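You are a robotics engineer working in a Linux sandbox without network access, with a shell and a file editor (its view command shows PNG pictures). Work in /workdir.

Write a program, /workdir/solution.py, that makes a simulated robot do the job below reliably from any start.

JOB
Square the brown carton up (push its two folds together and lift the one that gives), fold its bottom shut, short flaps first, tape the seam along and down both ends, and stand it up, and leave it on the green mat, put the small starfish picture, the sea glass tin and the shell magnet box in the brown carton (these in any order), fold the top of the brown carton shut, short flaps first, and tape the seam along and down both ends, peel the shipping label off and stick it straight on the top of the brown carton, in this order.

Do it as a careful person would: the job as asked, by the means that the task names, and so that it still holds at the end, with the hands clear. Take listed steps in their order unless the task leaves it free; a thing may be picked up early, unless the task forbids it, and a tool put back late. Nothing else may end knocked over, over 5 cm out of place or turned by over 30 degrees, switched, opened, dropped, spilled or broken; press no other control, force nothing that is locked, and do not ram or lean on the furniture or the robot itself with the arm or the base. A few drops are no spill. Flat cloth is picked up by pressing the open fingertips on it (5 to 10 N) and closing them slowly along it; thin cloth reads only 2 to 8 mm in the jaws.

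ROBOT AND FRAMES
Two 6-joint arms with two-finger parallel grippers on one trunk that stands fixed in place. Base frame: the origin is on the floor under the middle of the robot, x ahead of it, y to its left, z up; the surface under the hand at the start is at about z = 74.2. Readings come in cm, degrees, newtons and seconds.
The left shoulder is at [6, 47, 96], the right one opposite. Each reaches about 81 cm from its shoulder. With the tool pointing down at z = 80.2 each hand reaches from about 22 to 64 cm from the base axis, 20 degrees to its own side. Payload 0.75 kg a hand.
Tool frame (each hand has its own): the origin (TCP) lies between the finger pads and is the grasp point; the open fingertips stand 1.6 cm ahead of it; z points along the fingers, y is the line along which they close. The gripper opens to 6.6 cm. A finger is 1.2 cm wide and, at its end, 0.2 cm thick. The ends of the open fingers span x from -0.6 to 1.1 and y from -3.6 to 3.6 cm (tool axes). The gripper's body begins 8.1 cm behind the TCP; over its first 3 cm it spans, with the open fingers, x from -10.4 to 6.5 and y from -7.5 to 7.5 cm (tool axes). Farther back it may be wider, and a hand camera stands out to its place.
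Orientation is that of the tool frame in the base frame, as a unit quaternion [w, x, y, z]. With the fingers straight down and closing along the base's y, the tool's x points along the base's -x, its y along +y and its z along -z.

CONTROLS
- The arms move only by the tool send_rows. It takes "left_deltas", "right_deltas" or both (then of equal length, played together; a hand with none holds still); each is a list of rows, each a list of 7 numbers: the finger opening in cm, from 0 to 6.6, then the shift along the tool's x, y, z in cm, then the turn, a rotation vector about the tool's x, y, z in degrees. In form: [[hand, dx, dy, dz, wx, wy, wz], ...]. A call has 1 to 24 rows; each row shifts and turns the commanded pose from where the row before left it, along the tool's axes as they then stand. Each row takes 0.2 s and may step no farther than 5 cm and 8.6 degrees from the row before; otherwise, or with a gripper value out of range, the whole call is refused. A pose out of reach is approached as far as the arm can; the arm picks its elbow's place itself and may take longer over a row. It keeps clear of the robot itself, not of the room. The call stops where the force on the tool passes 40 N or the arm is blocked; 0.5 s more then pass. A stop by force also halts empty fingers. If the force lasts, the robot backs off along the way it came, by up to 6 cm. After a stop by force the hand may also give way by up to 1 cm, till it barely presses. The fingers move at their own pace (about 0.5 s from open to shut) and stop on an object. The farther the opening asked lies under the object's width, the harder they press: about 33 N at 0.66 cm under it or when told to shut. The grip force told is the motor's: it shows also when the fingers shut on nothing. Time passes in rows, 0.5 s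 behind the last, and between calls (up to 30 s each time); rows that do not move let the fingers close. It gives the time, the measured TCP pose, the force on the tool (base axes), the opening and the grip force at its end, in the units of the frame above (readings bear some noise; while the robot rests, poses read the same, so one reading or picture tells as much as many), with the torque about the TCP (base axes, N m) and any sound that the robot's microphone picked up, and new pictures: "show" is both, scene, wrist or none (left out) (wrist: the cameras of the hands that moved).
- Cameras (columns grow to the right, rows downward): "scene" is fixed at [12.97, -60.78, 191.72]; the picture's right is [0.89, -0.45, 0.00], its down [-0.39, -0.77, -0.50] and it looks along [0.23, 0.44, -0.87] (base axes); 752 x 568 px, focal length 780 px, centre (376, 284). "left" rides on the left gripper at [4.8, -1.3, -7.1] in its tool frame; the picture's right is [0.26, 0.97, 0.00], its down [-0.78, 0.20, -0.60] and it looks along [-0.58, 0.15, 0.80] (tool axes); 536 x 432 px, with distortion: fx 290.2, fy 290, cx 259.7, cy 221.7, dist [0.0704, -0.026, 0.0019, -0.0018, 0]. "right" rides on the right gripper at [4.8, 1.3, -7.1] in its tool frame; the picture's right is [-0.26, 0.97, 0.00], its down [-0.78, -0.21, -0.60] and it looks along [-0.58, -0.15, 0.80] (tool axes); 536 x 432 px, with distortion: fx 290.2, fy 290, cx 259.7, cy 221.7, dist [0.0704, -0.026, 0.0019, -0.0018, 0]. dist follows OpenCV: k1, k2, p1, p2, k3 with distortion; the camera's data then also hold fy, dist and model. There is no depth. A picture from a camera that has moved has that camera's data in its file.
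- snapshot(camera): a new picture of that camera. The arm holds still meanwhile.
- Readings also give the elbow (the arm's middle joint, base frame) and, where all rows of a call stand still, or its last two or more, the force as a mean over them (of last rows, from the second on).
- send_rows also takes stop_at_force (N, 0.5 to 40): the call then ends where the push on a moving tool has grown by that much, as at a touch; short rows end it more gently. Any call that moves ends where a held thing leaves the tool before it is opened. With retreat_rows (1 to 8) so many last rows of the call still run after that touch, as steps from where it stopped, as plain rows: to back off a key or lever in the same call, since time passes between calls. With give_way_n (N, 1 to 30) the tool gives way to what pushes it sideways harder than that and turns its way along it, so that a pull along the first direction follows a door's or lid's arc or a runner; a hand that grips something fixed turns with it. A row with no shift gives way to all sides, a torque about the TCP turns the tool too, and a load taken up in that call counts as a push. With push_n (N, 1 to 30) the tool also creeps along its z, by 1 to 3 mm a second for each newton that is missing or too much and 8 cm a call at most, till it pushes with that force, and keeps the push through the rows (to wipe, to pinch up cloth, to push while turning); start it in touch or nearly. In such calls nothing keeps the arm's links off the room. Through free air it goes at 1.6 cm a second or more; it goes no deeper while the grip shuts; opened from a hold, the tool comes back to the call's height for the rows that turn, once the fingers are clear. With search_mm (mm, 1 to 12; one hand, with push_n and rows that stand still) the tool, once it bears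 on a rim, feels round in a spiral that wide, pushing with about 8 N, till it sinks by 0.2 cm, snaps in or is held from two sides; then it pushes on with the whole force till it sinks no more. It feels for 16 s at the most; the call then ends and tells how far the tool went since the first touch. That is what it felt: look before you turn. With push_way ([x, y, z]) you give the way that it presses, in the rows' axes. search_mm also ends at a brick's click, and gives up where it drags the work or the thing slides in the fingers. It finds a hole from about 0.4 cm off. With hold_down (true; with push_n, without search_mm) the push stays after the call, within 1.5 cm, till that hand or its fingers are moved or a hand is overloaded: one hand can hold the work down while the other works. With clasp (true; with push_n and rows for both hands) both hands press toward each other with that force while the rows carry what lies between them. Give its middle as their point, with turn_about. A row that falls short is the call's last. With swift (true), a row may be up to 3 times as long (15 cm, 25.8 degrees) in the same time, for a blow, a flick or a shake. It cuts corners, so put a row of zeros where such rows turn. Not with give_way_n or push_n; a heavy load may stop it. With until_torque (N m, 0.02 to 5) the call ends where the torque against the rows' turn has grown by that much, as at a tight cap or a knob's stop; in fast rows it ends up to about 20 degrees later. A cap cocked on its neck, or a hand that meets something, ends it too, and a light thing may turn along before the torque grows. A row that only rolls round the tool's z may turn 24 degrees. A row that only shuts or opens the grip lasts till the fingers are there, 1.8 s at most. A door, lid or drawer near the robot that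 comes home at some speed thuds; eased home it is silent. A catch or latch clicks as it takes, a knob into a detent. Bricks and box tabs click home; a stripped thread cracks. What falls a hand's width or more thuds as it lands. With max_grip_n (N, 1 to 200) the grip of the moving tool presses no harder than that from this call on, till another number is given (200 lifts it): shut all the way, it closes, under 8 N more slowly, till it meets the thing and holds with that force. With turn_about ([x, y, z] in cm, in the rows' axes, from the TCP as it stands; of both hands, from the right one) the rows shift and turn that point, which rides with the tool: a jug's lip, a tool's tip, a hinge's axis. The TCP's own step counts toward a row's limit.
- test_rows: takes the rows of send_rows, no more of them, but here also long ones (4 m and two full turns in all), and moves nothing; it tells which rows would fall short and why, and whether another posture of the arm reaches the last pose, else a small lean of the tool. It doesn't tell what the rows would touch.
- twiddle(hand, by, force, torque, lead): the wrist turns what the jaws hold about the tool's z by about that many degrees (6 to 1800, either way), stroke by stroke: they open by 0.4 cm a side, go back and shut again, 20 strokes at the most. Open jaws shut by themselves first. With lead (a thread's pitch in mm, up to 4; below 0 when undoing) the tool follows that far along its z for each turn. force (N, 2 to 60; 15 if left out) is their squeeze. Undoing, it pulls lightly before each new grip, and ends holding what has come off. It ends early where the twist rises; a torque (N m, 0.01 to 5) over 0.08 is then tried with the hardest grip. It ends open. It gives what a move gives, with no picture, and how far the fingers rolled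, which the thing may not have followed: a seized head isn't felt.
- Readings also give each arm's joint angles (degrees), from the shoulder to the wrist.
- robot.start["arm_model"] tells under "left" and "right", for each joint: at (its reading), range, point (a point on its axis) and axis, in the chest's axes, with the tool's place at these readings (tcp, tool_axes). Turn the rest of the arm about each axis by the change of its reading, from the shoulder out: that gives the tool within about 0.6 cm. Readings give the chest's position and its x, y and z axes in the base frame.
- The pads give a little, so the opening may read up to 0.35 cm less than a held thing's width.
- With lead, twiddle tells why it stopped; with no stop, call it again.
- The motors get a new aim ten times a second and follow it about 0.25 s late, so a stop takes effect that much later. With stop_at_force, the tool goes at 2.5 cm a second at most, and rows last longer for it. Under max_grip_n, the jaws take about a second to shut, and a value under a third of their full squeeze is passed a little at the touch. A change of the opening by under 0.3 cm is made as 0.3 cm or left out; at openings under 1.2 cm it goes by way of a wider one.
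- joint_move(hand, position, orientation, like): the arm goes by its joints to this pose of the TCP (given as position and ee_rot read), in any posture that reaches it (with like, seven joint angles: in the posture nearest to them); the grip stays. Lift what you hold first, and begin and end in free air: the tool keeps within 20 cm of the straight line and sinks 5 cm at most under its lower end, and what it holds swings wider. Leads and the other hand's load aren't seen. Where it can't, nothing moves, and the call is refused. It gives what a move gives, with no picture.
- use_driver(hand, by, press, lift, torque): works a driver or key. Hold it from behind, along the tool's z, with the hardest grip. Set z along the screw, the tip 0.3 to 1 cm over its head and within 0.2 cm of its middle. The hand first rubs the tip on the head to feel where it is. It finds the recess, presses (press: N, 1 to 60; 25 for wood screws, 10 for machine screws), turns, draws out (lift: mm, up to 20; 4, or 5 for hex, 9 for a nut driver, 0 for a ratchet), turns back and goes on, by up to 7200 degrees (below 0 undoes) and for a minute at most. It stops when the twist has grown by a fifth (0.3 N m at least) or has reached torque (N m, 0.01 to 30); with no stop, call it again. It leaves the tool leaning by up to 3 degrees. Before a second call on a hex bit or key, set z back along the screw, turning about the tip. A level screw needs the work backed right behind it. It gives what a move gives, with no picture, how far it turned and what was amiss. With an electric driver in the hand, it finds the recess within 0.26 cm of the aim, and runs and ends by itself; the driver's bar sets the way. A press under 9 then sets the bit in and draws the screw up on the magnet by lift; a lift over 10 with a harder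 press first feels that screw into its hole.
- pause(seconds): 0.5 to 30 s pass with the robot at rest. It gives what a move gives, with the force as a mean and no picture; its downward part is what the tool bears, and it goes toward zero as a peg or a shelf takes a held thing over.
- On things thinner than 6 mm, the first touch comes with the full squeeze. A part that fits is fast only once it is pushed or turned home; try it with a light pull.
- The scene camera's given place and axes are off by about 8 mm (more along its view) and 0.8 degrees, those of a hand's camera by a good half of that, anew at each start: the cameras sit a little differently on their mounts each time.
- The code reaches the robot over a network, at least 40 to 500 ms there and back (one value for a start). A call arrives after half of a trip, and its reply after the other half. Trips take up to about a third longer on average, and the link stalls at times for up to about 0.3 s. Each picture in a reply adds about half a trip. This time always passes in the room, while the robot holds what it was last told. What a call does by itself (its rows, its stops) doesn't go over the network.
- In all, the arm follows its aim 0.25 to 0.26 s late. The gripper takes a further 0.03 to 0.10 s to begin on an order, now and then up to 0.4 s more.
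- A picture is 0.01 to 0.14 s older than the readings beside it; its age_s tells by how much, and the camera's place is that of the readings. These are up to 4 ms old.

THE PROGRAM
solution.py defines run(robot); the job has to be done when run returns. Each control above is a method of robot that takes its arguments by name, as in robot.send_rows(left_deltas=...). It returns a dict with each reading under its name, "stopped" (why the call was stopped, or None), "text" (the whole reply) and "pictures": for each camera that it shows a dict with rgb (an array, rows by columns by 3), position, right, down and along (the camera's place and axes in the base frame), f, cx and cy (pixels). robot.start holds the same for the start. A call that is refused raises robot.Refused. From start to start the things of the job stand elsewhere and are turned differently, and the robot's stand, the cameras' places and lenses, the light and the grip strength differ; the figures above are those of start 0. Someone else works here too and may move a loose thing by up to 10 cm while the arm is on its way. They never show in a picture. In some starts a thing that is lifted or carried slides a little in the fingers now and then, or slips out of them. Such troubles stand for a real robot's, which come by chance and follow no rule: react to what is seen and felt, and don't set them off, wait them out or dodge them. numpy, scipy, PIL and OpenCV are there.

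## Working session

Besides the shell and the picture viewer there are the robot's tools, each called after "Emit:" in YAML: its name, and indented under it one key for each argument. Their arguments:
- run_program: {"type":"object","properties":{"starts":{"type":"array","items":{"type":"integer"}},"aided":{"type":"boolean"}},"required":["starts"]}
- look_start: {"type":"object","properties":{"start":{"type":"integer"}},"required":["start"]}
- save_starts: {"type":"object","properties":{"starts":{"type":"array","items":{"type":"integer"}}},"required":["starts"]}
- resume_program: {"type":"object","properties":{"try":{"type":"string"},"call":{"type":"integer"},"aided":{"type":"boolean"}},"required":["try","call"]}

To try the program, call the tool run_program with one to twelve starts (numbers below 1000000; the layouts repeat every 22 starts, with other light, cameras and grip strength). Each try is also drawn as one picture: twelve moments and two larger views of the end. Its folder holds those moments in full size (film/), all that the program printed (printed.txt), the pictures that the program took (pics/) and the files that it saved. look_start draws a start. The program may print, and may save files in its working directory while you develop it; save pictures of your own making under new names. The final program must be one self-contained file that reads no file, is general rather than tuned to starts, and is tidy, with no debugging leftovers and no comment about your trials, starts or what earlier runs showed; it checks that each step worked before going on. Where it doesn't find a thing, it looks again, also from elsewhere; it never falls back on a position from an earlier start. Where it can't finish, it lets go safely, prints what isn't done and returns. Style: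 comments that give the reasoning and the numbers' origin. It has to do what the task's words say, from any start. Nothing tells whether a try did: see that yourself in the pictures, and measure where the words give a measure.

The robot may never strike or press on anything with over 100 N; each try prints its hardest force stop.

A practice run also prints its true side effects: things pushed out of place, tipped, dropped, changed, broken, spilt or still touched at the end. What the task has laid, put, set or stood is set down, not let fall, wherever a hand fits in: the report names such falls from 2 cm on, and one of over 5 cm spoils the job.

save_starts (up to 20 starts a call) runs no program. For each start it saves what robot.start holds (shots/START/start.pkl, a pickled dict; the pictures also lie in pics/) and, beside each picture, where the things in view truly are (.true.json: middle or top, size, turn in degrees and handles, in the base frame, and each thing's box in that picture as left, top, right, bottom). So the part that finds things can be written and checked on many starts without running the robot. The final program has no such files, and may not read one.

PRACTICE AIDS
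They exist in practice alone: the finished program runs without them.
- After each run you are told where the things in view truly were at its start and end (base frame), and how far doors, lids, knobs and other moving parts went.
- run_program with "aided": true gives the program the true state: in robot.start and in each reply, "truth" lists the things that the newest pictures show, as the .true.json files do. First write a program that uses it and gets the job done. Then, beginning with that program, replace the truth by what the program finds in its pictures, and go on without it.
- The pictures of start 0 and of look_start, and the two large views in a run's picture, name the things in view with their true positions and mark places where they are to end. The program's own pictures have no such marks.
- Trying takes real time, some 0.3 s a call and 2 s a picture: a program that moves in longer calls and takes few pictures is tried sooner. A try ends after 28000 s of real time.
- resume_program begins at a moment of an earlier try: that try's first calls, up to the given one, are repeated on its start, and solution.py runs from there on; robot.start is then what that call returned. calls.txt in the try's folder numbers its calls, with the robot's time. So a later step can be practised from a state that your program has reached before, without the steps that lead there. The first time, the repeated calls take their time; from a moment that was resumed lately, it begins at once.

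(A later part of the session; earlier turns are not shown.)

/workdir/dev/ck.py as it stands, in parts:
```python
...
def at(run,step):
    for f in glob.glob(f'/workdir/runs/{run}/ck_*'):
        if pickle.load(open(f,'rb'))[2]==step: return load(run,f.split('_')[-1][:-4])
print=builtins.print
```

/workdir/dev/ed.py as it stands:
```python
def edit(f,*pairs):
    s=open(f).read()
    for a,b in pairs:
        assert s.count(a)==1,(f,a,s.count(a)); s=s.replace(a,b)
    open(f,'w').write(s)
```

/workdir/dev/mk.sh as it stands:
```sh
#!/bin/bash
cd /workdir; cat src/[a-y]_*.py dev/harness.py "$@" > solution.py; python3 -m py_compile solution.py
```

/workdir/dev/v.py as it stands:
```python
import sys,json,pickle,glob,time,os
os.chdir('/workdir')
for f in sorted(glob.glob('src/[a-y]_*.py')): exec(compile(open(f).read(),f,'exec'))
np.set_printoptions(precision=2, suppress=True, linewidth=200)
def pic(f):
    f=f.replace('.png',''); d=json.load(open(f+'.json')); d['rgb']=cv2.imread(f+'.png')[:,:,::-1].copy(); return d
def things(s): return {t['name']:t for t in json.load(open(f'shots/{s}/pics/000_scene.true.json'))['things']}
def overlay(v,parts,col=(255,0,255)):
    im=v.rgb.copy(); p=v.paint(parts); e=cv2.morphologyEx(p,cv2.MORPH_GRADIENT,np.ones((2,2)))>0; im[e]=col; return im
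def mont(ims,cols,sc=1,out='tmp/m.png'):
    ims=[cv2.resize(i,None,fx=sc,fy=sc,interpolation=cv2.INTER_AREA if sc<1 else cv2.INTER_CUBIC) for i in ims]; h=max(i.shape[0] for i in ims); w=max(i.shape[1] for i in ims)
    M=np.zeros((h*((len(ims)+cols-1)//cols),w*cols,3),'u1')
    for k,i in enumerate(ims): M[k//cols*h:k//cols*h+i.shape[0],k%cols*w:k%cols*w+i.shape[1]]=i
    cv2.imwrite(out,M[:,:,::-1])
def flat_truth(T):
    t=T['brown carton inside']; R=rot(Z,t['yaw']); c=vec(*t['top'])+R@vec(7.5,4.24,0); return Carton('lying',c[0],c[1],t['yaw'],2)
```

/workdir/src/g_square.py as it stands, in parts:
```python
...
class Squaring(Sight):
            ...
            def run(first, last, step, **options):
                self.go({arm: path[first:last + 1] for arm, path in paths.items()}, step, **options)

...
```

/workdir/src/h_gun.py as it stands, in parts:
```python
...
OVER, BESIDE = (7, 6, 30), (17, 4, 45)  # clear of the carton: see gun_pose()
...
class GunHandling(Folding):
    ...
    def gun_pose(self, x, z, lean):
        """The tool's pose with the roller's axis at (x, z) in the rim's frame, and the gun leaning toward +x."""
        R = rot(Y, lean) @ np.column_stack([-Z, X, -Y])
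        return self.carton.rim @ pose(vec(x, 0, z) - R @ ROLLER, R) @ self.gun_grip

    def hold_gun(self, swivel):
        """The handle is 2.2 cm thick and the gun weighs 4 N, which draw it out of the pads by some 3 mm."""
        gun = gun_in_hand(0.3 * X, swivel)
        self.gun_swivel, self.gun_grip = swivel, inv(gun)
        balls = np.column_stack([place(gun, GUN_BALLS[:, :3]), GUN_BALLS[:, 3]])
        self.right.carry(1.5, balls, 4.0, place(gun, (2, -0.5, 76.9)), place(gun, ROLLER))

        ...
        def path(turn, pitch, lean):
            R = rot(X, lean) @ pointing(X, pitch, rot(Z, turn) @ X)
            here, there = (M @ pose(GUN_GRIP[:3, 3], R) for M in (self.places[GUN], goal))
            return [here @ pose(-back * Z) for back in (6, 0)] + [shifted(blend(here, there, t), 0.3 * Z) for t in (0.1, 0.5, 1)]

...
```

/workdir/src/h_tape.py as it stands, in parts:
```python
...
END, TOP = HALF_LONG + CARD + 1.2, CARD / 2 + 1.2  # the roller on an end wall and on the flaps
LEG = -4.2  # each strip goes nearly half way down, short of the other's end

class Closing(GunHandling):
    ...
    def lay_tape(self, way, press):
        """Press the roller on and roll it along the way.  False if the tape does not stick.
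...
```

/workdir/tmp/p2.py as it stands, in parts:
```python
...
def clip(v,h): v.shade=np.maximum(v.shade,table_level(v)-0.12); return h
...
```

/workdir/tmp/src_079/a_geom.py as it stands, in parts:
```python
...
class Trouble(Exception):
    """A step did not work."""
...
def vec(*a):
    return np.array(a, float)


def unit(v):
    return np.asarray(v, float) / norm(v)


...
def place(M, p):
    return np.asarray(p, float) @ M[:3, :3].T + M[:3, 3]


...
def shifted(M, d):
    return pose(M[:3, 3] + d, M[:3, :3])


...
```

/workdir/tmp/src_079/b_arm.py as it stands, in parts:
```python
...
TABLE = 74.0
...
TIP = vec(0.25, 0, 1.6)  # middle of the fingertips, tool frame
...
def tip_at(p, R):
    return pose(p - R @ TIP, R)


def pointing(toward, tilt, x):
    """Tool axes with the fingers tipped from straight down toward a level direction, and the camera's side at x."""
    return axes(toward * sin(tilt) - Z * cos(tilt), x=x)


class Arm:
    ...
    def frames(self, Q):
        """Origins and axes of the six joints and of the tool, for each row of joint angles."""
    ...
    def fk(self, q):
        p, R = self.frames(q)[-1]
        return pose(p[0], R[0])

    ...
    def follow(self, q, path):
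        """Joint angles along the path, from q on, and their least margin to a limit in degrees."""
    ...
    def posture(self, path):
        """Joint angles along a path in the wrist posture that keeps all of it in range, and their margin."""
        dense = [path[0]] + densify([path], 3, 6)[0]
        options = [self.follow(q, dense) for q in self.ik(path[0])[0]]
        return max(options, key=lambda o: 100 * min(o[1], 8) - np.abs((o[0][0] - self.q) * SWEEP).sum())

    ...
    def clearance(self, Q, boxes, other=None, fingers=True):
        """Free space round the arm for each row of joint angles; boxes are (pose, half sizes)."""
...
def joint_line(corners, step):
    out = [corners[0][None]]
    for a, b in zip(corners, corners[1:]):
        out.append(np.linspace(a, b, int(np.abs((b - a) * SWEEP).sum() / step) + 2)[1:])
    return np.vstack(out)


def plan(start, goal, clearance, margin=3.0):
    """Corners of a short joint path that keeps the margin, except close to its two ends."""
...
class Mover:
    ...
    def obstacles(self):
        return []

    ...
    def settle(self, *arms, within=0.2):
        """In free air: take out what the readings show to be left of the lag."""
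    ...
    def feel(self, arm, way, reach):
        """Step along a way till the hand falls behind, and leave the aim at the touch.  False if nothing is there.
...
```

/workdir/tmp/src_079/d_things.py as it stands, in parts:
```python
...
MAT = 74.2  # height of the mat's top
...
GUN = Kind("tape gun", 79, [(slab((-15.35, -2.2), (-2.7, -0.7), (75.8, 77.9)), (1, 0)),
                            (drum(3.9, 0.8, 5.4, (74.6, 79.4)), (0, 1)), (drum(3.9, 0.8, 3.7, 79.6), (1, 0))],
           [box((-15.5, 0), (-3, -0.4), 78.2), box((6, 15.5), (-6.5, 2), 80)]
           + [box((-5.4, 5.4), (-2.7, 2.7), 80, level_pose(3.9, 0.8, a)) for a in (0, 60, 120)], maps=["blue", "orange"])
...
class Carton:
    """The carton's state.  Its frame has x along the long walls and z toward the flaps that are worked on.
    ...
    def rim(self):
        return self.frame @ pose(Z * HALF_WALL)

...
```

```bash
cd /workdir; diff tmp/src_079/g_square.py src/g_square.py; diff tmp/src_079/h_tape.py src/h_tape.py; cat dev/harness.py dev/y1.py dev/set.sh dev/dr.sh dev/f.sh dev/sum.sh
```

```text
32c32
<             aside, under = np.interp(angle, (2, 10, 45), (0.3, 0, 0.2)), np.interp(angle, (2, 10, 45), (0.35, 0.45, 1.2))
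---
>             aside, under = np.interp(angle, (2, 10, 45), (0.3, 0, 0.2)), np.interp(angle, (2, 10, 45), (0.87, 0.45, 1.2))
36c36
<         # The left fingertip stands on the mat; its hand leans back before the left wall rises against it.
---
>         # The left fingertip stays on the mat; its hand leans back before the left wall rises against it.
89a90
>             down = -Z * (self.carton.skew <= 8)  # a flat fold is so low that the fingertip has to feel the table
96,97c97
<             run(2, 2, 0.4, push={left: -4 * Z})
<             self.settle(right)
---
>             run(2, 2, 0.4, push={left: -4 * Z, right: 3 * down})
100,101c100,101
<             self.press({left: along - 4 * Z, right: -along})
<             run(4, 4, 0.4)
---
>             self.press({left: along - 4 * Z, right: down - along})
>             run(4, 4, 0.4, push={right: -along})
3,5c3,4
< # is (x, z, lean): the roller's axis in the rim's frame, and how far the gun leans
< # toward +x.  About 1 N m twists the gun in the fingers, so it always leans the
< # way that the roller is pushed.
---
> # is (x, z, lean), as in gun_pose().  About 1 N m twists the gun in the fingers,
> # so it always leans the way that the roller is pushed.
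9d7
< OVER, BESIDE = (7, 6, 30), (17, 4, 45)
15,17c13,15
<     def gun_pose(self, x, z, lean):
<         R = rot(Y, lean) @ np.column_stack([-Z, X, -Y])
<         return self.carton.rim @ pose(vec(x, 0, z) - R @ ROLLER, R) @ self.gun_grip
---
>     def on_wall(self, x, z):
>         """The flatter the gun lies, the less the wall twists it, but near the mat the hand needs room."""
>         return x, z, np.sign(x) * np.interp(self.carton.rim[2, 3] + z - MAT, (5.7, 13), (55, 68))
37,38c35,44
<     def lay_tape(self, start, end, press):
<         """Press the roller on and roll it from one point to the other.  False if the tape does not stick.
---
>     def bear_on(self, point, force, sunk):
>         """Press the roller on.  Where the carton yields or the gun twists the push fades, so the aim follows by up to 2 cm."""
>         inward = vec(*unit(force), 0)
>         for _ in range(3):
>             self.roll([point + sunk * inward], force)
>             beyond = -self.right.lag() @ self.carton.rim[:3, :3] @ inward[[0, 2, 1]]
>             if beyond < 0.2 or sunk == 2:
>                 break
>             sunk = min(sunk + beyond, 2)
>         return sunk
40,41c46,50
<         It sticks under 5 N or more and within 1.3 cm of the seam, and only then is the roll heard to rip.
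<         4 degrees of swivel move the roller by that much, so while it is silent other swivels are tried.
---
>     def lay_tape(self, way, press):
>         """Press the roller on and roll it along the way.  False if the tape does not stick.
> 
>         It sticks under 5 N or more and within 1.3 cm of the seam, and only then is the roll heard to rip.  While
>         it is silent a harder press is tried, and then other swivels: 4 degrees move the roller by that much.
43,54c52,76
<         swivel, off = self.gun_swivel, vec(*-unit(press), 0)
<         for change in (0, 4, -4, 8):
<             if change:
<                 self.roll([end + off])
<                 self.hold_gun(swivel + change)
<                 self.roll([start + off])
<             self.heard = ""
<             self.roll([start], press)
<             self.roll([end], press + 3 * unit(np.subtract(end, start)[:2]))  # the tape pulls back with about 3 N
<             if "rip" in self.heard:
<                 return True
<         return False
---
>         inward, sunk = vec(*unit(press), 0), 0
>         for start, end in zip(way, way[1:]):
>             swivel = self.gun_swivel
>             for harder, change in ((0, 0), (2, 0), (2, 4), (2, -4)):
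>                 if harder:
>                     self.roll([end + (sunk - 1) * inward])
>                     self.hold_gun(swivel + change)
>                     self.roll([start + (sunk - 1) * inward])
>                 self.heard, force = "", press + harder * inward[:2]
>                 sunk = self.bear_on(start, force, sunk)
>                 # The tape's pull and the joints' friction hold the roller back with about 3 N.
>                 self.roll([end + sunk * inward], force + 3 * unit(np.subtract(end, start)[:2]))
>                 if "snap" in self.heard:
>                     raise Trouble("the tape has torn off")
>                 if "rip" in self.heard:
>                     break
>             else:
>                 self.hold_gun(swivel)
>                 return False
>         return True
> 
>     def untwisted(self, x, z, lean):
>         """A twist by the near wall that parts the fingers by 1 mm leaves the roller 14 mm behind: this makes up for it."""
>         behind = np.clip(14 * (self.right.width - self.gun_width), 0, 3)
>         return x - behind * cos(lean), z + behind * sin(lean), lean
60c82
<         self.roll([(END + 2.3, LEG, 45)], step=1)
---
>         self.roll([self.on_wall(END + 2.3, LEG)], step=1)
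62,64c84,85
<         way = (x, LEG, 45), (x, LEG + 1.3, 47), (x, -0.3, 55)
<         if not all(self.lay_tape(start, end, (-6.5, 0)) for start, end in zip(way, way[1:])):
<             self.roll([(x + 3, LEG, 45), BESIDE], step=1)
---
>         if not self.lay_tape([self.on_wall(x, z) for z in (LEG, LEG + 1.3, -0.3)], (-6.5, 0)):
>             self.roll([self.on_wall(x + 3, LEG), BESIDE], step=1)
66c87
<         self.roll([(x, 0.5, 55)], (-5, 3))
---
>         self.roll([self.untwisted(*self.on_wall(x, 0.5))], (-5, 3))
68,71c89,91
<         self.roll([(x + 0.5, TOP + 1.5, 45)], (0, 3))
<         self.roll([(x - 2, TOP + 1.5, 20)], (0, 2))
<         # A twist that parts the fingers by 1 mm leaves the roller 14 mm behind.
<         return x - 2.5 - np.clip(14 * (self.right.width - self.gun_width), 0, 1.5), TOP, 20
---
>         self.roll([self.untwisted(x + 0.5, TOP + 1.5, 50)], (0, 3))
>         self.roll([self.untwisted(x - 2, TOP + 1.5, 20)], (0, 2))
>         return self.untwisted(x - 2.5, TOP, 20)
74,76c94,95
<         for start, end in zip(way, way[1:]):
<             if not self.lay_tape(start, end, (0, -7)) or "snap" in self.heard:
<                 raise Trouble("the tape does not stick to the flaps")
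---
>         if not self.lay_tape(way, (0, -7)):
>             raise Trouble("the tape does not stick to the flaps")
97c116
<         self.roll([(-END - 1.2, -0.6, -60)])
---
>         self.roll([self.on_wall(-END - 1.2, -0.6)])
99c118
<         self.lay_tape((x, -0.8, -60), (x, LEG - 0.5, -60), (6, 0))  # end_is_bare() sees whether it stuck
---
>         self.lay_tape([self.on_wall(x, z) for z in (-0.8, LEG + 1, LEG - 0.5)], (6, 0))  # end_is_bare() sees whether it stuck
113,114c132,135
<         way = (OVER, BESIDE, (END, LEG, 48), (END, 0, 60), (0, TOP, 15), (-END, TOP, -30), (-END, LEG, -60), (-26, -2, 10))
<         self.approach({right: [self.gun_pose(*point) for point in way]}, 0)
---
>         way = [self.on_wall(x, z) for x, z in ((END, LEG), (END, 0), (-END, 0), (-END, LEG))]
>         self.take_gun([self.gun_pose(*point) for point in way[:2] + [(0, TOP, 15)] + way[2:] + [(-26, -2, 10)]])
>         self.go({right: self.gun_pose(*OVER)}, 2, 4)
>         self.settle(right)
134d154
<                 self.take_gun()
136c156
<                 self.put_gun_back()
---
>                 self.put_gun_down()
140c160
<                 return self.bring_gun_home()
---
>                 return self.slide_gun(handy_place(self.gun_home))
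# ======================= DEV HARNESS =======================
import pickle, time, traceback, glob
np.set_printoptions(precision=1, suppress=True, linewidth=200)
import builtins
def log(*a):
    with open('log.txt','a') as f: builtins.print(*a,file=f)
def print(*a):
    import sys
    builtins.print(*a)
    if sys.exc_info()[1]: log('TROUBLE',' '.join(x.name for x in traceback.extract_tb(sys.exc_info()[2]) if x.name not in('g','h','attempt')),type(sys.exc_info()[1]).__name__,str(sys.exc_info()[1])[:150])
class Spy:
    def __init__(s,robot,n=0):
        s._r=robot; s.start=robot.start; s.Refused=robot.Refused; s.n=n; s.tr={}; s.job=None; s.rd=np.eye(4); s.quiet=False; s.last=None; s.seen(robot.start)
    def seen(s,o):
        s.fresh={t['name'].replace('brown carton ',''):dict(t) for t in o.get('truth',[])}
        j=s.job
        if j and j.sightings and 'green mat' in s.tr and j.mat is not None and hasattr(j,'calibrated'):
            T=j.mat@inv(level_pose(*s.tr['green mat']['top'][:2],0))
            for n,t in s.fresh.items():
                if n!='green mat':
                    for k in('centre','top','handles'):
                        if k in t and np.size(t[k]) and not isinstance(t[k][0],dict): t[k]=np.round(place(T,t[k]),1).tolist()
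                    if 'yaw' in t: t['yaw']+=heading(T[:,0])
        s.tr.update(s.fresh)
    def line(s):
        m='    T '+' '.join(''.join(w[0] for w in n.split()[:2])+':%.0f'%t['now'] for n,t in sorted(s.fresh.items()) if 'now' in t and abs(t['now'])>1.5 and n not in('right wall','back wall'))
        c=s.fresh.get('brown carton')
        if c: m+=' C%s y%.0f t%.0f'%(c['centre'],c['yaw'],c['tilt'])
        g=s.fresh.get('blue tape gun'); j=s.job
        if g and j and j.right.weight and g.get('handles'):
            G=inv(j.gun_grip@inv(s.rd)); h=g['handles'][0]; h=h['at'] if isinstance(h,dict) else h
            a,b=place(inv(G),vec(*g['centre']))-(0,0,76.9),place(inv(G),vec(*h))-(0,0,76.9); d=a-b
            m+=' G[%.1f %.1f %.1f] tw%.0f,%.0f'%(*a,heading(d)-heading((9.38,1.66)),heading((d[0],d[2])))
        if m!=s.last: log(m)
        s.last=m
    def __getattr__(s,name):
        def call(**kw):
            if name=='send_rows' and SHOW and not s.quiet and 'show' not in kw: kw['show']=SHOW
            o=getattr(s._r,name)(**kw); s.n+=1; s.seen(o)
            for l in o['text'].split('\n'):
                if l and not l.startswith(('left_','right_','chest','time','left joints','right joints','taken','stopped','stops so far')): log(s.n,'!!',l[:200])
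            if o.get('stopped'): log(s.n,'STOP',o['stopped'][:130])
            if name=='send_rows' and not s.quiet:
                out=''
                for a in s.job.arms:
                    if a.name+'_deltas' in kw:
                        r=a.fk(np.delete(o[a.name+'_joint angles'],2)+a.zero); p=place(r,a.point); s.rd=r if a.name=='right' else s.rd
                        out+=' %s%s e%s F%s g%.2f'%(a.name[0],np.round(p,1),np.round(p-place(a.aim,a.point),1),np.round(o[a.name+'_wrist_force']).astype(int),o[a.name+'_gripper_width'])
                log(s.n,out)
                if s.fresh: s.line()
            return o
        return call
SHOW=None
KINDS={k.name:k for k in list(globals().values()) if isinstance(k,Kind)}
def flat(v):
    if isinstance(v,Kind): return '__kind:'+v.name
    if isinstance(v,dict): return {flat(k):flat(x) for k,x in v.items()}
    if isinstance(v,(list,tuple,set)): return type(v)(flat(x) for x in v)
    if hasattr(v,'__dict__') and type(v).__name__ in globals(): return {'__cls':type(v).__name__,'__id':id(v),**flat(v.__dict__)}
    return v
def unflat(v,seen):
    if isinstance(v,str) and v.startswith('__kind:'): return KINDS[v[7:]]
    if isinstance(v,dict) and '__cls' in v:
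        if v['__id'] not in seen:
            o=seen[v['__id']]=object.__new__(globals()[v['__cls']]); o.__dict__.update({k:unflat(x,seen) for k,x in v.items() if not k.startswith('__')})
        return seen[v['__id']]
    if isinstance(v,dict): return {unflat(k,seen):unflat(x,seen) for k,x in v.items()}
    if isinstance(v,(list,tuple,set)): return type(v)(unflat(x,seen) for x in v)
    return v
def key(o): return 'ck_%s.pkl'%'_'.join('%.1f'%x for x in (*o['left_position'],*o['right_position']))
def state(j): return flat({k:v for k,v in j.__dict__.items() if k not in('robot','reply')})
def ckpt(j,name):
    pickle.dump((j.robot.n,j.reply['time_s'],name,j.robot.tr,state(j)),open('ck_%d.pkl'%j.robot.n,'wb')); log('==',name,'call',j.robot.n,'t %.0f'%j.reply['time_s'])
def begin(robot,cls,ck=None):
    spy=Spy(robot)
    if 'scene' not in spy.start.get('pictures',{}): spy.start={**spy.start,'pictures':pickle.load(open('/workdir/shots/0/start.pkl','rb'))['pictures']}
    j=cls(spy); spy.job=j; j.at=None
    if ck:
        best=None
        for f in glob.glob('/workdir/runs/%s/ck_%d.pkl'%ck if isinstance(ck,tuple) else '/workdir/runs/%s_*/ck_*.pkl'%ck):
            c=pickle.load(open(f,'rb')); d=c[4]; e=np.abs(d['left']['motors']-j.left.motors).sum()+np.abs(d['right']['motors']-j.right.motors).sum()+abs(c[1]-robot.start['time_s'])
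            if best is None or e<best[0]: best=e,f,c
        spy.n,_,name,t,d=best[2]; spy.tr={**t,**spy.tr}; j.__dict__.update(unflat(d,{})); j.at=name; j.scene_as_told=d.get('scene_as_told',j.scene); log('resumed',best[1],name,'%.1f'%best[0])
        for a in j.arms: a.__dict__.update({**Arm(a.name).__dict__,**a.__dict__})
    return j
def snap(j,c='scene'): j.robot.snapshot(camera=c); j.robot.line()
def hush(f):
    def g(s,*a,**k):
        q=s.robot.quiet; s.robot.quiet=True
        try: return f(s,*a,**k)
        finally: s.robot.quiet=q
    return g
for _n in ('travel','settle'): setattr(Mover,_n,hush(getattr(Mover,_n)))
def after(cls,name,g):
    f=getattr(cls,name)
    def h(s,*a,**k):
        t=time.process_time()
        try: r=f(s,*a,**k)
        except Trouble as e: log('  ',name,'raised',e); raise
        g(s,r,time.process_time()-t,*a,**k); return r
    setattr(cls,name,h)
def true_carton(j):
    t=j.robot.tr; c=t.get('brown carton'); i=t.get('inside')
    if not i: return ''
    s=t['left wall']['now'] if 'left wall' in t else 0
    if j.carton.stance=='lying':
        p=vec(*c['centre'])+rot(Z,c['yaw'])@X*7.5*cos(s) if 'brown carton' in j.robot.fresh else vec(*i['top'])+rot(Z,i['yaw'])@vec(7.5*cos(s),4.24,0)
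    else: p=vec(*c['centre'])+rot(Z,c['yaw']+(s if j.carton.stance=='on flaps' else -s))@X*7.6
    k=j.carton; return 'err [%.1f %.1f] turn %.1f skew %.0f'%(k.x-p[0],k.y-p[1],wrap(k.turn-(c or i)['yaw'],180),k.skew-s)+('' if 'brown carton' in j.robot.fresh else ' (stale)')
def show_carton(j,*a,**k):
    c=j.carton; log('   carton [%.1f %.1f] turn %.1f skew %.0f'%(c.x,c.y,c.turn,c.skew),np.round(c.flaps),true_carton(j),'agree %.2f'%MATCH[-1][0],'misfit %.0f'%MATCH[-1][1],'cpu %.1f'%a[1]); j.robot.line()
MATCH=[]
after(View,'match',lambda s,r,t,*a,**k: MATCH.append((r[1],s.misfit)))
after(Sight,'find_carton',show_carton); after(Sight,'find_mat',show_carton)
def _cal(j,r,t,*a):
    j.calibrated=1
    m=j.robot.tr.get('green mat'); log('   calib',[sum(s[0] is a for s in j.sightings) for a in j.arms],'mat',j.mat[:2,3]-(m['top'][:2] if m else 0),'%.1f'%heading(j.mat[:,0]),j.left.zero,j.right.zero); show_carton(j,r,t)
after(Sight,'calibrate',_cal)
TRUE={'starfish picture':'small starfish picture','tape gun':'blue tape gun'}
def _spot(j,r,t,view,kind,*a):
    M,view.score=r
    T=j.robot.tr.get(TRUE.get(kind.name,kind.name))
    if view.score<0.35: log('   spot',kind.name,'none %.2f'%view.score)
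    else: log('   spot',kind.name,'%.2f'%view.score,M[:2,3],'%.0f'%heading(M[:,0]),*(['err',M[:2,3]-T['centre'][:2],'%.0f'%wrap(heading(M[:,0])-T['yaw']-90*(kind is LABEL))] if T else []))
after(Sight,'spot',_spot)
def _look(j,v,t,arm=None):
    with open('looks.pkl','ab') as f: pickle.dump((j.robot.n,arm.name if arm else 'scene',v.pose,np.packbits(v.clear>0),flat({k:x for k,x in j.__dict__.items() if k in('mat','carton','places','held')}),[(a.read,a.width,a.q_read) for a in j.arms],j.robot.fresh),f)
after(Sight,'look',_look)
def _gun(j,r,t,*a):
    log('   in hand',r[0],'agree %.2f'%r[1]); j.robot.rd=j.right.read; j.robot.last=None; j.robot.line()
after(Closing,'fit_gun',_gun)
after(Closing,'hold_gun',lambda j,r,t,s: log('   swivel %.1f'%s))
def _bare(v,f,g=label_shows):
    r=g(v,f); log('   label shows',r); return r
label_shows=_bare
after(Sight,'is_still_there',lambda j,r,t,arm,kind: log('   still there',kind.name,r))
def _search(v,r,t,kind,*a):
    if kind.name=='label': log('   label on top',r[0],'%.2f'%r[1])
after(View,'search',_search)
after(Loading,'floor_covered',lambda j,r,t: log('   covered %.0f'%r))
after(Closing,'end_is_bare',lambda j,r,t,arm: log('   bare',arm.name,r))
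after(Job,'back_off',lambda j,r,t: log('   backed off',j.robot.n))
def _tape(s,f=Closing.tape_up): log('== tape%s call'%('2'*(s.carton.stance=='on bottom')),s.robot.n,'t %.0f'%s.reply['time_s']); return f(s)
Closing.tape_up=_tape
def steps(j,todo,until=None):
    names=[n for n,_ in todo]
    try:
        for n,f in todo[names.index(j.at) if j.at else 0:]:
            ckpt(j,n)
            if n==until: break
            if not j.attempt(n,f): log('GAVE UP',n); break
        else: ckpt(j,'end')
    except Exception: log(''.join(traceback.format_exc().splitlines(True)[-7:]))
def which(robot):
    for n in range(20):
        s=pickle.load(open('/workdir/shots/%d/start.pkl'%n,'rb'))
        if norm(np.subtract(s['left_position']+s['right_position'],robot.start['left_position']+robot.start['right_position']))<0.3 and np.abs(s['pictures']['scene']['position']-np.array(robot.start['pictures']['scene']['position'])).max()<0.02: return n
def once(cls,name,g,count=1,when=lambda *a:True):
    f=getattr(cls,name); left=[count]
    def h(s,*a,**k):
        r=f(s,*a,**k)
        if left[0] and when(s,*a): left[0]-=1; log('INJECT after',name); g(s,*a)
        return r
    setattr(cls,name,h)
def drop(j,arm,w): j.set_grip(w,arm); j.set_grip(0,arm)
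def fail(j,*a): raise Trouble('injected')
def run(robot):
    n=which(robot) if not CK else None
    j=begin(robot,Job,CK); j.exp=getattr(j,'exp',EXP.get(n,'')); log('start',n,j.exp)
    if 'G' in j.exp: once(Closing,'take_gun',lambda j:drop(j,j.right,3.2),1); once(Closing,'take_gun',lambda j:drop(j,j.right,2.6),1,lambda j:j.carton.stance=='on bottom')
    if 'I' in j.exp:
        for k in ITEMS: once(Loading,'pick_up',lambda j,k:drop(j,j.left,6),1,lambda j,a,k=k:a is k)
    if 'J' in j.exp:
        f=Closing.crease; Closing.crease=lambda s,p,w,m:f(s,p,w,128 if m>140 and s.carton.stance=='on flaps' and max(s.carton.flaps[:2])<30 else m)
    if 'F' in j.exp:
        once(Closing,'pinch_and_bend',fail); once(Closing,'gun_sits_well',fail); once(Loading,'pick_up',fail)
        once(Mover,'feel',fail,1,lambda j,arm,way,r:j.carton.stance=='on bottom' and way@j.carton.rim[:3,0]>0)
    names='start survey square stand calib fold turn spread load fold2 peel lay smooth clear'.split()
    steps(j,[(n,f) for n,(_,f) in zip(names,j.steps())],UNTIL)
EXP={}
CK=None; UNTIL=None; INSPECT=False
#!/bin/bash
# set.sh CK UNTIL INSPECT
cd /workdir; sed -i "s/^CK=.*/CK=$1; UNTIL=${2:-None}; INSPECT=${3:-False}/" dev/y1.py; dev/mk.sh dev/y1.py
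#!/bin/bash
# dry run from the very start on two cores, leaving solution.py as it was
cd /workdir; sed "s/^CK=.*/CK=None; UNTIL=${U:-None}; INSPECT=False/" dev/y1.py > /tmp/y.py; cat src/[a-y]_*.py dev/harness.py /tmp/y.py > tmp/solution.py
export M=${M:-8} C=${C:-1} OMP_NUM_THREADS=1 OPENBLAS_NUM_THREADS=1
echo "$@" | xargs -n1 -P2 timeout 280 python3 dev/dry.py
f () 
{ 
    W=170 dev/lg2.sh $1 start | awk -v a=$2 -v b=$3 '{n=$1+0; if(n>0)c=n; if(c>=a&&c<=b)print}' | sed 's/ [a-z][a-z]:[-0-9]*//g' | cut -c1-170
}
#!/bin/bash
# one or two lines per start of a batch
cd /workdir/runs; for r in $(ls -d $1_* | sort -t t -k3 -n); do echo "## ${r#*start} $(grep -h '^==' $r/log.txt | tail -1 | cut -c4-) | $(grep -h 'STOP\|thud\|INJECT\|GAVE\|bare.*True' $r/log.txt | sed 's/STOP stopped in row//; s/; the commanded.*//; s/!! heard://; s/the held thing left the tool/LEFT/; s/ hand)//' | cut -c1-60 | tr '\n' ';' | cut -c1-300)"; grep -h TROUBLE $r/log.txt | cut -c9-200; grep -q 'File "' $r/log.txt && { grep 'File "' $r/log.txt | sed 's/.*, in //' | tr '\n' ' '; grep -v '^$' $r/log.txt | tail -1 | cut -c1-200; }; done
```

```bash
cd /workdir; python3 - <<'E'
import sys; sys.path.insert(0,'dev')
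from ed import edit
edit('src/g_square.py',
('(0.87, 0.45, 1.2)','(0.57, 0.45, 1.2)'),
('''            down = -Z * (self.carton.skew <= 8)  # a flat fold is so low that the fingertip has to feel the table
''',''),
('''            run(2, 2, 0.4, push={left: -4 * Z, right: 3 * down})
''','''            if self.carton.skew <= 8 and self.feel(right, -Z, 3.2):  # a flat fold is so low that each millimetre counts
                high = np.clip(place(right.read, TIP)[2] - TABLE, -0.6, 0.8)
                paths[right] = [shifted(M, high * Z) for M in paths[right]]
            run(2, 2, 0.4, push={left: -4 * Z})
            self.settle(right, within=0.1)
'''),
('right: down - along})','right: -along})'),
('run(4, 4, 0.4, push={right: -along})','run(4, 4, 0.4)'))
edit('src/h_tape.py',
('LEG = -4.2 ','LEG = -3.9 '),
('''        return x, z, np.sign(x) * np.interp(self.carton.rim[2, 3] + z - MAT, (5.7, 13), (55, 68))
''','''        heights, leans = ((5.7, 13), (55, 68)) if x > 0 else ((5.7, 9), (-63, -68))
        return x, z, np.interp(self.carton.rim[2, 3] + z - MAT, heights, leans)
'''),
('''                if "snap" in self.heard:
                    raise Trouble("the tape has torn off")
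''',''),
('''        if not self.lay_tape(way, (0, -7)):
            raise Trouble("the tape does not stick to the flaps")
''','''        for leg in zip(way, way[1:]):
            if not self.lay_tape(leg, (0, -7)) or "snap" in self.heard:
                raise Trouble("the tape does not stick to the flaps")
'''),
('for z in (-0.8, LEG + 1, LEG - 0.5)]','for z in (-0.8, LEG - 0.3)]'))
E
cat tmp/q9.py; . dev/f.sh; grep -n 'TROUBLE\|STOP\|==' runs/081_start29/log.txt | cut -c1-200; grep -n 'TROUBLE\|STOP\|==' runs/081_start37/log.txt | cut -c1-200
```

```text
exec(open('/workdir/dev/ck.py').read())
j=at('081_start57','fold2'); R=j.right; j.places.pop(GUN,None)
j.carton=Carton('on bottom',39.4,-7.7,-48,90,(90,)*4)
def rep(p,sw):
    j.hold_gun(sw); Q,m=R.posture([j.gun_pose(*BESIDE),j.gun_pose(0,TOP,15),j.gun_pose(*p)]); P,r=R.balls(Q[-1:]); P=P[0]; M,half=PLINTH
    e=np.abs((P-M[:3,3])@M[:3,:3])-half; g=norm(np.maximum(e,0),axis=-1)+np.minimum(e.max(-1),0)-r; k=g.argmin(); f=R.frames(Q[-1])
    print(np.round(p,1),sw,'m%.0f'%m,np.round(Q[-1]),'plinth %.1f'%g[k],k,np.round(P[k],1),r[k],'wrist',np.round(f[4][0][0],1),'elbow',np.round(f[2][0][0],1))
for sw in (4.8,9.1,13.1):
    for p in (j.on_wall(-12.5,-0.8),j.on_wall(-12.5,-1.5),j.on_wall(-12.5,-3.2),(-12.5,-0.8,-60),(-12.5,-4.7,-60)): rep(p,sw)
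2:== start call 0 t 0
7:== survey call 64 t 139
17:== square call 79 t 171
49:== stand call 122 t 258
66:== calib call 141 t 300
70:== fold call 186 t 401
115:== tape call 229 t 508
308:TROUBLE close_end _tape tape_up tape_seam tape_far_end lay_tape bear_on roll Trouble the roller has caught
322:374 STOP stopped in row 9 (right hand): the arm was blocked; the commanded pose is now the measured one
323:375 STOP stopped in row 7 (right hand): the arm was blocked; the commanded pose is now the measured one
324:376 STOP stopped in row 7 (right hand): the arm was blocked; the commanded pose is now the measured one
326:TROUBLE back_off put_gun_down approach travel trace play Shortfall the arm was stopped: stopped in row 7 (right hand): the arm was blocked; the commanded pose is now the measured one
332:382 STOP stopped in row 7 (right hand): the arm was blocked; the commanded pose is now the measured one
333:383 STOP stopped in row 5 (right hand): the arm was blocked; the commanded pose is now the measured one
334:384 STOP stopped in row 6 (right hand): the arm was blocked; the commanded pose is now the measured one
336:TROUBLE back_off put_gun_down approach travel trace play Shortfall the arm was stopped: stopped in row 6 (right hand): the arm was blocked; the commanded pose is now the measured one
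341:389 STOP stopped in row 8 (right hand): the arm was blocked; the commanded pose is now the measured one
342:390 STOP stopped in row 7 (right hand): the arm was blocked; the commanded pose is now the measured one
343:391 STOP stopped in row 6 (right hand): the arm was blocked; the commanded pose is now the measured one
345:TROUBLE back_off put_gun_down approach travel trace play Shortfall the arm was stopped: stopped in row 6 (right hand): the arm was blocked; the commanded pose is now the measured one
2:== start call 0 t 0
7:== survey call 57 t 122
17:== square call 72 t 152
54:== stand call 113 t 236
72:== calib call 137 t 285
76:== fold call 191 t 415
119:== tape call 234 t 515
306:TROUBLE close_end _tape tape_up tape_seam tape_far_end lay_tape roll Trouble the roller has caught
319:377 STOP stopped in row 7 (right hand): the arm was blocked; the commanded pose is now the measured one
320:378 STOP stopped in row 5 (right hand): the arm was blocked; the commanded pose is now the measured one
321:379 STOP stopped in row 6 (right hand): the arm was blocked; the commanded pose is now the measured one
323:TROUBLE back_off put_gun_down approach travel trace play Shortfall the arm was stopped: stopped in row 6 (right hand): the arm was blocked; the commanded pose is now the measured one
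330:385 STOP stopped in row 6 (right hand): the arm was blocked; the commanded pose is now the measured one
331:386 STOP stopped in row 6 (right hand): the arm was blocked; the commanded pose is now the measured one
332:387 STOP stopped in row 10 (right hand): the arm was blocked; the commanded pose is now the measured one
334:TROUBLE back_off put_gun_down approach travel trace play Shortfall the arm was stopped: stopped in row 10 (right hand): the arm was blocked; the commanded pose is now the measured one
338:392 STOP stopped in row 5 (right hand): the arm was blocked; the commanded pose is now the measured one
339:393 STOP stopped in row 4 (right hand): the arm was blocked; the commanded pose is now the measured one
340:394 STOP stopped in row 4 (right hand): the arm was blocked; the commanded pose is now the measured one
342:TROUBLE back_off put_gun_down approach travel trace play Shortfall the arm was stopped: stopped in row 4 (right hand): the arm was blocked; the commanded pose is now the measured one
```

```bash
cd /workdir; sed -n 300,348p runs/081_start29/log.txt | cut -c1-220; grep -n '^37[0-6]\b' runs/081_start29/calls.txt | cut -c1-400; cat dev/ck.py; ls runs/081_start29 runs/081_start29/film | head -60
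```

```text
    T bb:90 fb:90 lb:90 lw:89 rb:90 C[35.6, -12.2, 86.6] y-51 t90 G[-0.0 -0.5 0.6] tw-11,5
362  r[34.3  1.4 87. ] e[ 0.1 -0.1  0.3] F[-1 -4 -3] g2.46
    T bb:90 fb:90 lb:90 lw:89 rb:90 C[35.6, -12.2, 86.6] y-51 t90 G[-0.1 -0.5 0.7] tw-11,6
   swivel 0.8
363  r[34.2  1.4 87.6] e[-0.1 -0.1 -0.6] F[ 0  4 -7] g2.46
    T bb:90 fb:90 lb:90 lw:89 rb:90 C[35.6, -12.2, 86.6] y-51 t90 G[0.2 -0.5 0.1] tw-12,-3
364  r[35.2  0.5 88. ] e[ 0.3 -0.1 -0.2] F[-2 10 -4] g2.52
    T bb:90 fb:90 lb:90 lw:89 rb:90 C[35.5, -12.3, 86.6] y-51 t90 G[0.3 -0.6 0.2] tw-13,-2
TROUBLE close_end _tape tape_up tape_seam tape_far_end lay_tape bear_on roll Trouble the roller has caught
366  l[45.6 -4.3 92.1] e[ 0.  -0.2  0.3] F[ 1  0 20] g0.00
    T bb:90 fb:90 lb:90 lw:89 rb:90 C[35.6, -12.3, 86.6] y-51 t90 G[0.4 -1.3 0.2] tw-13,-2
367  r[33.2  3.  92.7] e[-0.   0.  -1.5] F[-1  1 -6] g2.52
    T bb:90 fb:90 lb:90 lw:89 rb:90 C[35.6, -12.3, 86.6] y-51 t90 G[0.2 -0.6 0.2] tw-13,-2
368 !! heard: snap
368  r[31.4  5.6 99.6] e[ 0.   0.1 -0.9] F[ 0 -4 -4] g2.52
    T bb:90 fb:90 lb:90 lw:89 rb:90 C[35.6, -12.3, 86.6] y-51 t90 G[0.2 -0.5 0.2] tw-12,-2
371  l[45.6 -4.3 92.2] e[ 0.  -0.1  0.1] F[ 0 -1  0] g2.00
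    T bb:90 fb:90 lb:90 lw:89 rb:90 C[35.5, -12.3, 86.6] y-51 t90 G[0.3 -1.2 0.1] tw-12,-2
372  l[46.2  0.7 95.9] e[ 0.   0.  -1.1] F[ 5 -3  0] g2.00
    T bb:90 fb:90 lb:90 lw:89 rb:90 C[35.6, -12.2, 86.6] y-51 t90 G[0.2 -1.2 0.2] tw-12,-1
373  r[ 29.3   8.2 105.2] e[-0.   0.  -0.8] F[ 0 -6 -6] g2.52
    T bb:90 fb:90 lb:90 lw:89 rb:90 C[35.6, -12.2, 86.6] y-51 t90 G[0.2 -0.5 0.2] tw-13,-1
374 STOP stopped in row 9 (right hand): the arm was blocked; the commanded pose is now the measured one
375 STOP stopped in row 7 (right hand): the arm was blocked; the commanded pose is now the measured one
376 STOP stopped in row 7 (right hand): the arm was blocked; the commanded pose is now the measured one
   back_off raised the arm was stopped: stopped in row 7 (right hand): the arm was blocked; the commanded pose is now the measured one
TROUBLE back_off put_gun_down approach travel trace play Shortfall the arm was stopped: stopped in row 7 (right hand): the arm was blocked; the commanded pose is now the measured one
379  l[46.   0.9 95.3] e[-0.   0.1 -0.6] F[1 0 1] g2.00
    T bb:90 fb:90 lb:90 lw:89 rb:90 C[35.6, -12.2, 86.6] y-51 t90 G[1.1 7.7 -3.0] tw-21,-8
380  l[46.6  5.7 99.7] e[ 0.   0.  -1.2] F[ 5 -3  0] g2.00
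381  r[ 34.9  10.2 113.5] e[ 0.   0.1 -0.8] F[ 1 -2 -3] g2.50
    T bb:90 fb:90 lb:90 lw:89 rb:90 C[35.6, -12.2, 86.6] y-51 t90 G[0.3 -0.5 0.2] tw-13,-2
382 STOP stopped in row 7 (right hand): the arm was blocked; the commanded pose is now the measured one
383 STOP stopped in row 5 (right hand): the arm was blocked; the commanded pose is now the measured one
384 STOP stopped in row 6 (right hand): the arm was blocked; the commanded pose is now the measured one
   back_off raised the arm was stopped: stopped in row 6 (right hand): the arm was blocked; the commanded pose is now the measured one
TROUBLE back_off put_gun_down approach travel trace play Shortfall the arm was stopped: stopped in row 6 (right hand): the arm was blocked; the commanded pose is now the measured one
387  l[46.4  5.9 99.1] e[-0.1  0.1 -0.8] F[-1  0  0] g2.00
    T bb:90 fb:90 lb:90 lw:89 rb:90 C[35.6, -12.2, 86.6] y-51 t90 G[1.8 -5.5 -2.9] tw-29,-3
388  l[ 47.3  10.8 103.7] e[ 0.1  0.1 -1.2] F[-1  0 -2] g2.00
    T bb:90 fb:90 lb:90 lw:89 rb:90 C[35.6, -12.2, 86.6] y-51 t90 G[1.9 -5.7 -2.9] tw-28,-3
389 STOP stopped in row 8 (right hand): the arm was blocked; the commanded pose is now the measured one
390 STOP stopped in row 7 (right hand): the arm was blocked; the commanded pose is now the measured one
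391 STOP stopped in row 6 (right hand): the arm was blocked; the commanded pose is now the measured one
   back_off raised the arm was stopped: stopped in row 6 (right hand): the arm was blocked; the commanded pose is now the measured one
TROUBLE back_off put_gun_down approach travel trace play Shortfall the arm was stopped: stopped in row 6 (right hand): the arm was blocked; the commanded pose is now the measured one
GAVE UP fold
370:370 726.3 s joint_move
371:371 728.2 s send_rows
372:372 730.2 s send_rows
373:373 732.5 s send_rows
374:374 735.4 s send_rows
375:375 738.8 s send_rows
376:376 742.3 s send_rows
exec(open('/workdir/dev/v.py').read())
exec(open('/workdir/dev/harness.py').read())
def load(run,call=None):
    f=sorted(glob.glob(f'/workdir/runs/{run}*/ck_{call or "*"}.pkl'),key=lambda s:int(s.split('_')[-1][:-4]))[-1]
    c=pickle.load(open(f,'rb')); cls=[v for v in globals().values() if isinstance(v,type) and issubclass(v,Mover)]; j=object.__new__(max(cls,key=lambda c:len(c.__mro__))); j.__dict__.update(unflat(c[4],{})); j.tr=c[3]; return j
def layout(n):
    j=load('053',321); j.robot=None; T={}
    for f in glob.glob(f'/workdir/shots/{n}/pics/*.true.json'): T.update({t['name']:t for t in json.load(open(f))['things']})
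    for a in j.arms: a.adjust(np.zeros(16))
    j.mat=level_pose(*T['green mat']['top'][:2],0); j.places={GUN:level_pose(*json.load(open('/workdir/dev/guns.json'))[str(n)])}
    for k in ITEMS+(LABEL,):
        t=T.get(TRUE.get(k.name,k.name))
        if t: j.places[k]=level_pose(*t['centre'][:2],t['yaw']+90*(k is LABEL))
    return j
def looks(run):
    """[(call, camera, View, state, truth)] of a run."""
    d=glob.glob(f'/workdir/runs/{run}')[0]; out=[]; f=open(d+'/looks.pkl','rb'); cnt={}
    files={c:sorted(glob.glob(d+f'/pics/*_{c}.png'),key=lambda s:int(os.path.basename(s).split('_')[0])) for c in('scene','left','right')}
    for c in files: files[c]=[x for x in files[c] if not os.path.basename(x).startswith('000_')]
    while True:
        try: n,cam,P,clear,st,arms,tr=pickle.load(f)
        except EOFError: break
        k=cnt[cam]=cnt.get(cam,-1)+1
        def make(fn=files[cam][k],P=P,clear=clear):
            v=View(pic(fn)); v.pose=P; v.clear=np.unpackbits(clear)[:v.clear.size].reshape(v.clear.shape).astype(np.float32); v.file=fn; return v
        out.append((n,cam,make,unflat(st,{}),tr))
    return out
def at(run,step):
    for f in glob.glob(f'/workdir/runs/{run}/ck_*'):
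        if pickle.load(open(f,'rb'))[2]==step: return load(run,f.split('_')[-1][:-4])
print=builtins.print
runs/081_start29:
calls.txt
ck_0.pkl
ck_122.pkl
ck_141.pkl
ck_186.pkl
ck_64.pkl
ck_79.pkl
film
film.png
log.txt
looks.pkl
pics
printed.txt
solution.py

runs/081_start29/film:
00_0s.png
01_33s.png
02_70s.png
03_130s.png
04_161s.png
05_207s.png
06_286s.png
07_401s.png
08_496s.png
09_603s.png
10_695s.png
11_775s.png
```

```bash
cd /workdir; dev/set.sh None None False; cat > tmp/q12.py <<'E'
exec(open('/workdir/dev/ck.py').read())
j=at('081_start29','fold'); R,L=j.right,j.left; j.gun_home=j.places.pop(GUN)
j.carton=Carton('on flaps',40.3,-6.5,-51,90,(90,)*4); j.hold_gun(0.8); R.grip=0
Q,m=R.posture([j.gun_pose(*BESIDE),j.gun_pose(0,TOP,15),j.gun_pose(-12.5,-3,-68)])
q=Q[-1]; M=R.fk(q); M=shifted(M,vec(29.3,8.2,105.2)-place(M,R.point)); R.q=R.q_read=R.follow(q,[M])[0][0]
L.q=L.q_read=L.posture([j.carton.rim @ tip_at(vec(-4,9,5), pointing(unit((1, -1, 0)), 45, -Z))])[0][0]
def torque(q):
    f=R.frames(q); out=[(f[k][0][0]-R.shoulder)@f[0][1][0,:,0] for k in (2,4,6)]
    b=(f[6][0][0]+f[6][1][0]@R.balance-R.shoulder)@f[0][1][0,:,0]
    return vec(0.091,0.1,0.042)@out+R.weight*b/100
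print('start',R.q,'%.1f'%torque(R.q))
goal=R.posture([j.gun_pose(*BESIDE)])[0][0]; print('goal',goal,'%.1f'%torque(goal))
boxes=j.obstacles()
c=plan(R.q,goal,lambda Q:R.clearance(Q,boxes,L))
for q in joint_line(c,8): print(q,place(R.fk(q),R.point),'%.1f'%torque(q))
print(c)
for p in (BESIDE,OVER,(0,TOP,15),(-5,TOP,10),(-12.5,-1,-68),(-21.5,1,5),(-16.5,7,10),(-26,-1,10)):
    q=R.posture([j.gun_pose(*p)])[0][0]; print(p,q,'%.1f'%torque(q))
E
python3 tmp/q12.py
```

```text
start [  92.    43.3   43.4   92.5  -53.9 -161.9] 13.0
goal [  4.3  17.3 107.3 128.5  47.5 -94.6] 9.8
[  92.    43.3   43.4   92.5  -53.9 -161.9] [ 29.3   8.2 105.2] 13.0
[  90.5   41.1   41.6   91.5  -49.9 -159.9] [ 30.8   9.4 108.4] 12.9
[  88.9   38.9   39.7   90.4  -45.9 -157.9] [ 32.1  10.3 111.8] 12.7
[  87.3   36.8   37.9   89.4  -42.  -155.8] [ 33.4  10.9 115.6] 12.5
[  85.8   34.6   36.1   88.4  -38.  -153.8] [ 34.6  11.2 119.5] 12.2
[  82.8   33.1   36.2   92.3  -34.4 -154. ] [ 36.5  11.1 120.1] 12.1
[  79.9   31.6   36.3   96.2  -30.8 -154.1] [ 38.2  10.9 120.8] 12.0
[  77.    30.1   36.4  100.1  -27.2 -154.2] [ 39.9  10.7 121.7] 11.9
[  74.    28.6   36.4  104.   -23.5 -154.4] [ 41.4  10.3 122.9] 11.7
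[  71.1   27.1   36.5  108.   -19.9 -154.5] [ 42.8   9.9 124.2] 11.5
[  68.2   25.6   36.6  111.9  -16.3 -154.6] [ 44.1   9.3 125.8] 11.3
[  65.2   24.2   36.7  115.8  -12.7 -154.8] [ 45.3   8.7 127.6] 11.1
[  62.3   22.7   36.8  119.7   -9.1 -154.9] [ 46.3   7.8 129.6] 10.9
[  59.5   22.4   40.1  120.1   -6.4 -152. ] [ 48.    7.6 127.4] 11.0
[  56.8   22.2   43.5  120.5   -3.7 -149.2] [ 49.5   7.2 125.1] 11.2
[  54.    21.9   46.8  121.    -1.  -146.3] [ 51.    6.5 122.7] 11.3
[  51.2   21.6   50.2  121.4    1.7 -143.4] [ 52.3   5.7 120.4] 11.4
[  48.5   21.4   53.6  121.8    4.4 -140.6] [ 53.5   4.7 118. ] 11.4
[  45.7   21.1   56.9  122.2    7.1 -137.7] [ 54.5   3.6 115.7] 11.5
[  43.    20.9   60.3  122.6    9.8 -134.8] [ 55.3   2.3 113.4] 11.5
[  40.2   20.6   63.6  123.    12.5 -131.9] [ 56.    1.  111.2] 11.5
[  37.4   20.4   67.   123.5   15.2 -129.1] [ 56.5  -0.5 109.1] 11.5
[  34.7   20.1   70.4  123.9   17.9 -126.2] [ 56.8  -2.1 107. ] 11.4
[  31.9   19.8   73.7  124.3   20.5 -123.3] [ 56.9  -3.7 105.2] 11.4
[  29.2   19.6   77.1  124.7   23.2 -120.5] [ 56.9  -5.3 103.4] 11.3
[  26.4   19.3   80.4  125.1   25.9 -117.6] [ 56.7  -7.  101.8] 11.2
[  23.6   19.1   83.8  125.5   28.6 -114.7] [ 56.3  -8.7 100.3] 11.1
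[  20.9   18.8   87.2  126.    31.3 -111.8] [ 55.8 -10.4  99.1] 10.9
[  18.1   18.6   90.5  126.4   34.  -109. ] [ 55.2 -12.   98. ] 10.8
[  15.4   18.3   93.9  126.8   36.7 -106.1] [ 54.5 -13.6  97.1] 10.6
[  12.6   18.    97.2  127.2   39.4 -103.2] [ 53.7 -15.2  96.4] 10.4
[   9.8   17.8  100.6  127.6   42.1 -100.4] [ 52.9 -16.8  95.9] 10.2
[  7.1  17.5 104.  128.1  44.8 -97.5] [ 51.9 -18.3  95.5] 10.0
[  4.3  17.3 107.3 128.5  47.5 -94.6] [ 51.  -19.7  95.4] 9.8
[array([  92. ,   43.3,   43.4,   92.5,  -53.9, -161.9]), array([  85.8,   34.6,   36.1,   88.4,  -38. , -153.8]), array([  62.3,   22.7,   36.8,  119.7,   -9.1, -154.9]), array([  4.3,  17.3, 107.3, 128.5,  47.5, -94.6])]
(17, 4, 45) [  4.3  17.3 107.3 128.5  47.5 -94.6] 9.8
(7, 6, 30) [  23.2    2.3  116.1  148.1   31.9 -122. ] 8.3
(0, 1.375, 15) [ 42.4   2.2 120.5   5.9 -32.2  10.2] 8.2
(-5, 1.375, 10) [ 53.6   3.2 117.7  27.  -33.2 -12.7] 8.4
(-12.5, -1, -68) [  88.6   39.8   79.5   68.1  -56.1 -121.8] 12.1
(-21.5, 1, 5) [ 78.3  17.   97.7  63.6 -44.9 -49.2] 10.2
(-16.5, 7, 10) [ 70.6   6.5 101.4  64.2 -35.4 -48.7] 9.1
(-26, -1, 10) [ 81.3  22.3  94.5  64.1 -48.2 -43.1] 10.7
```

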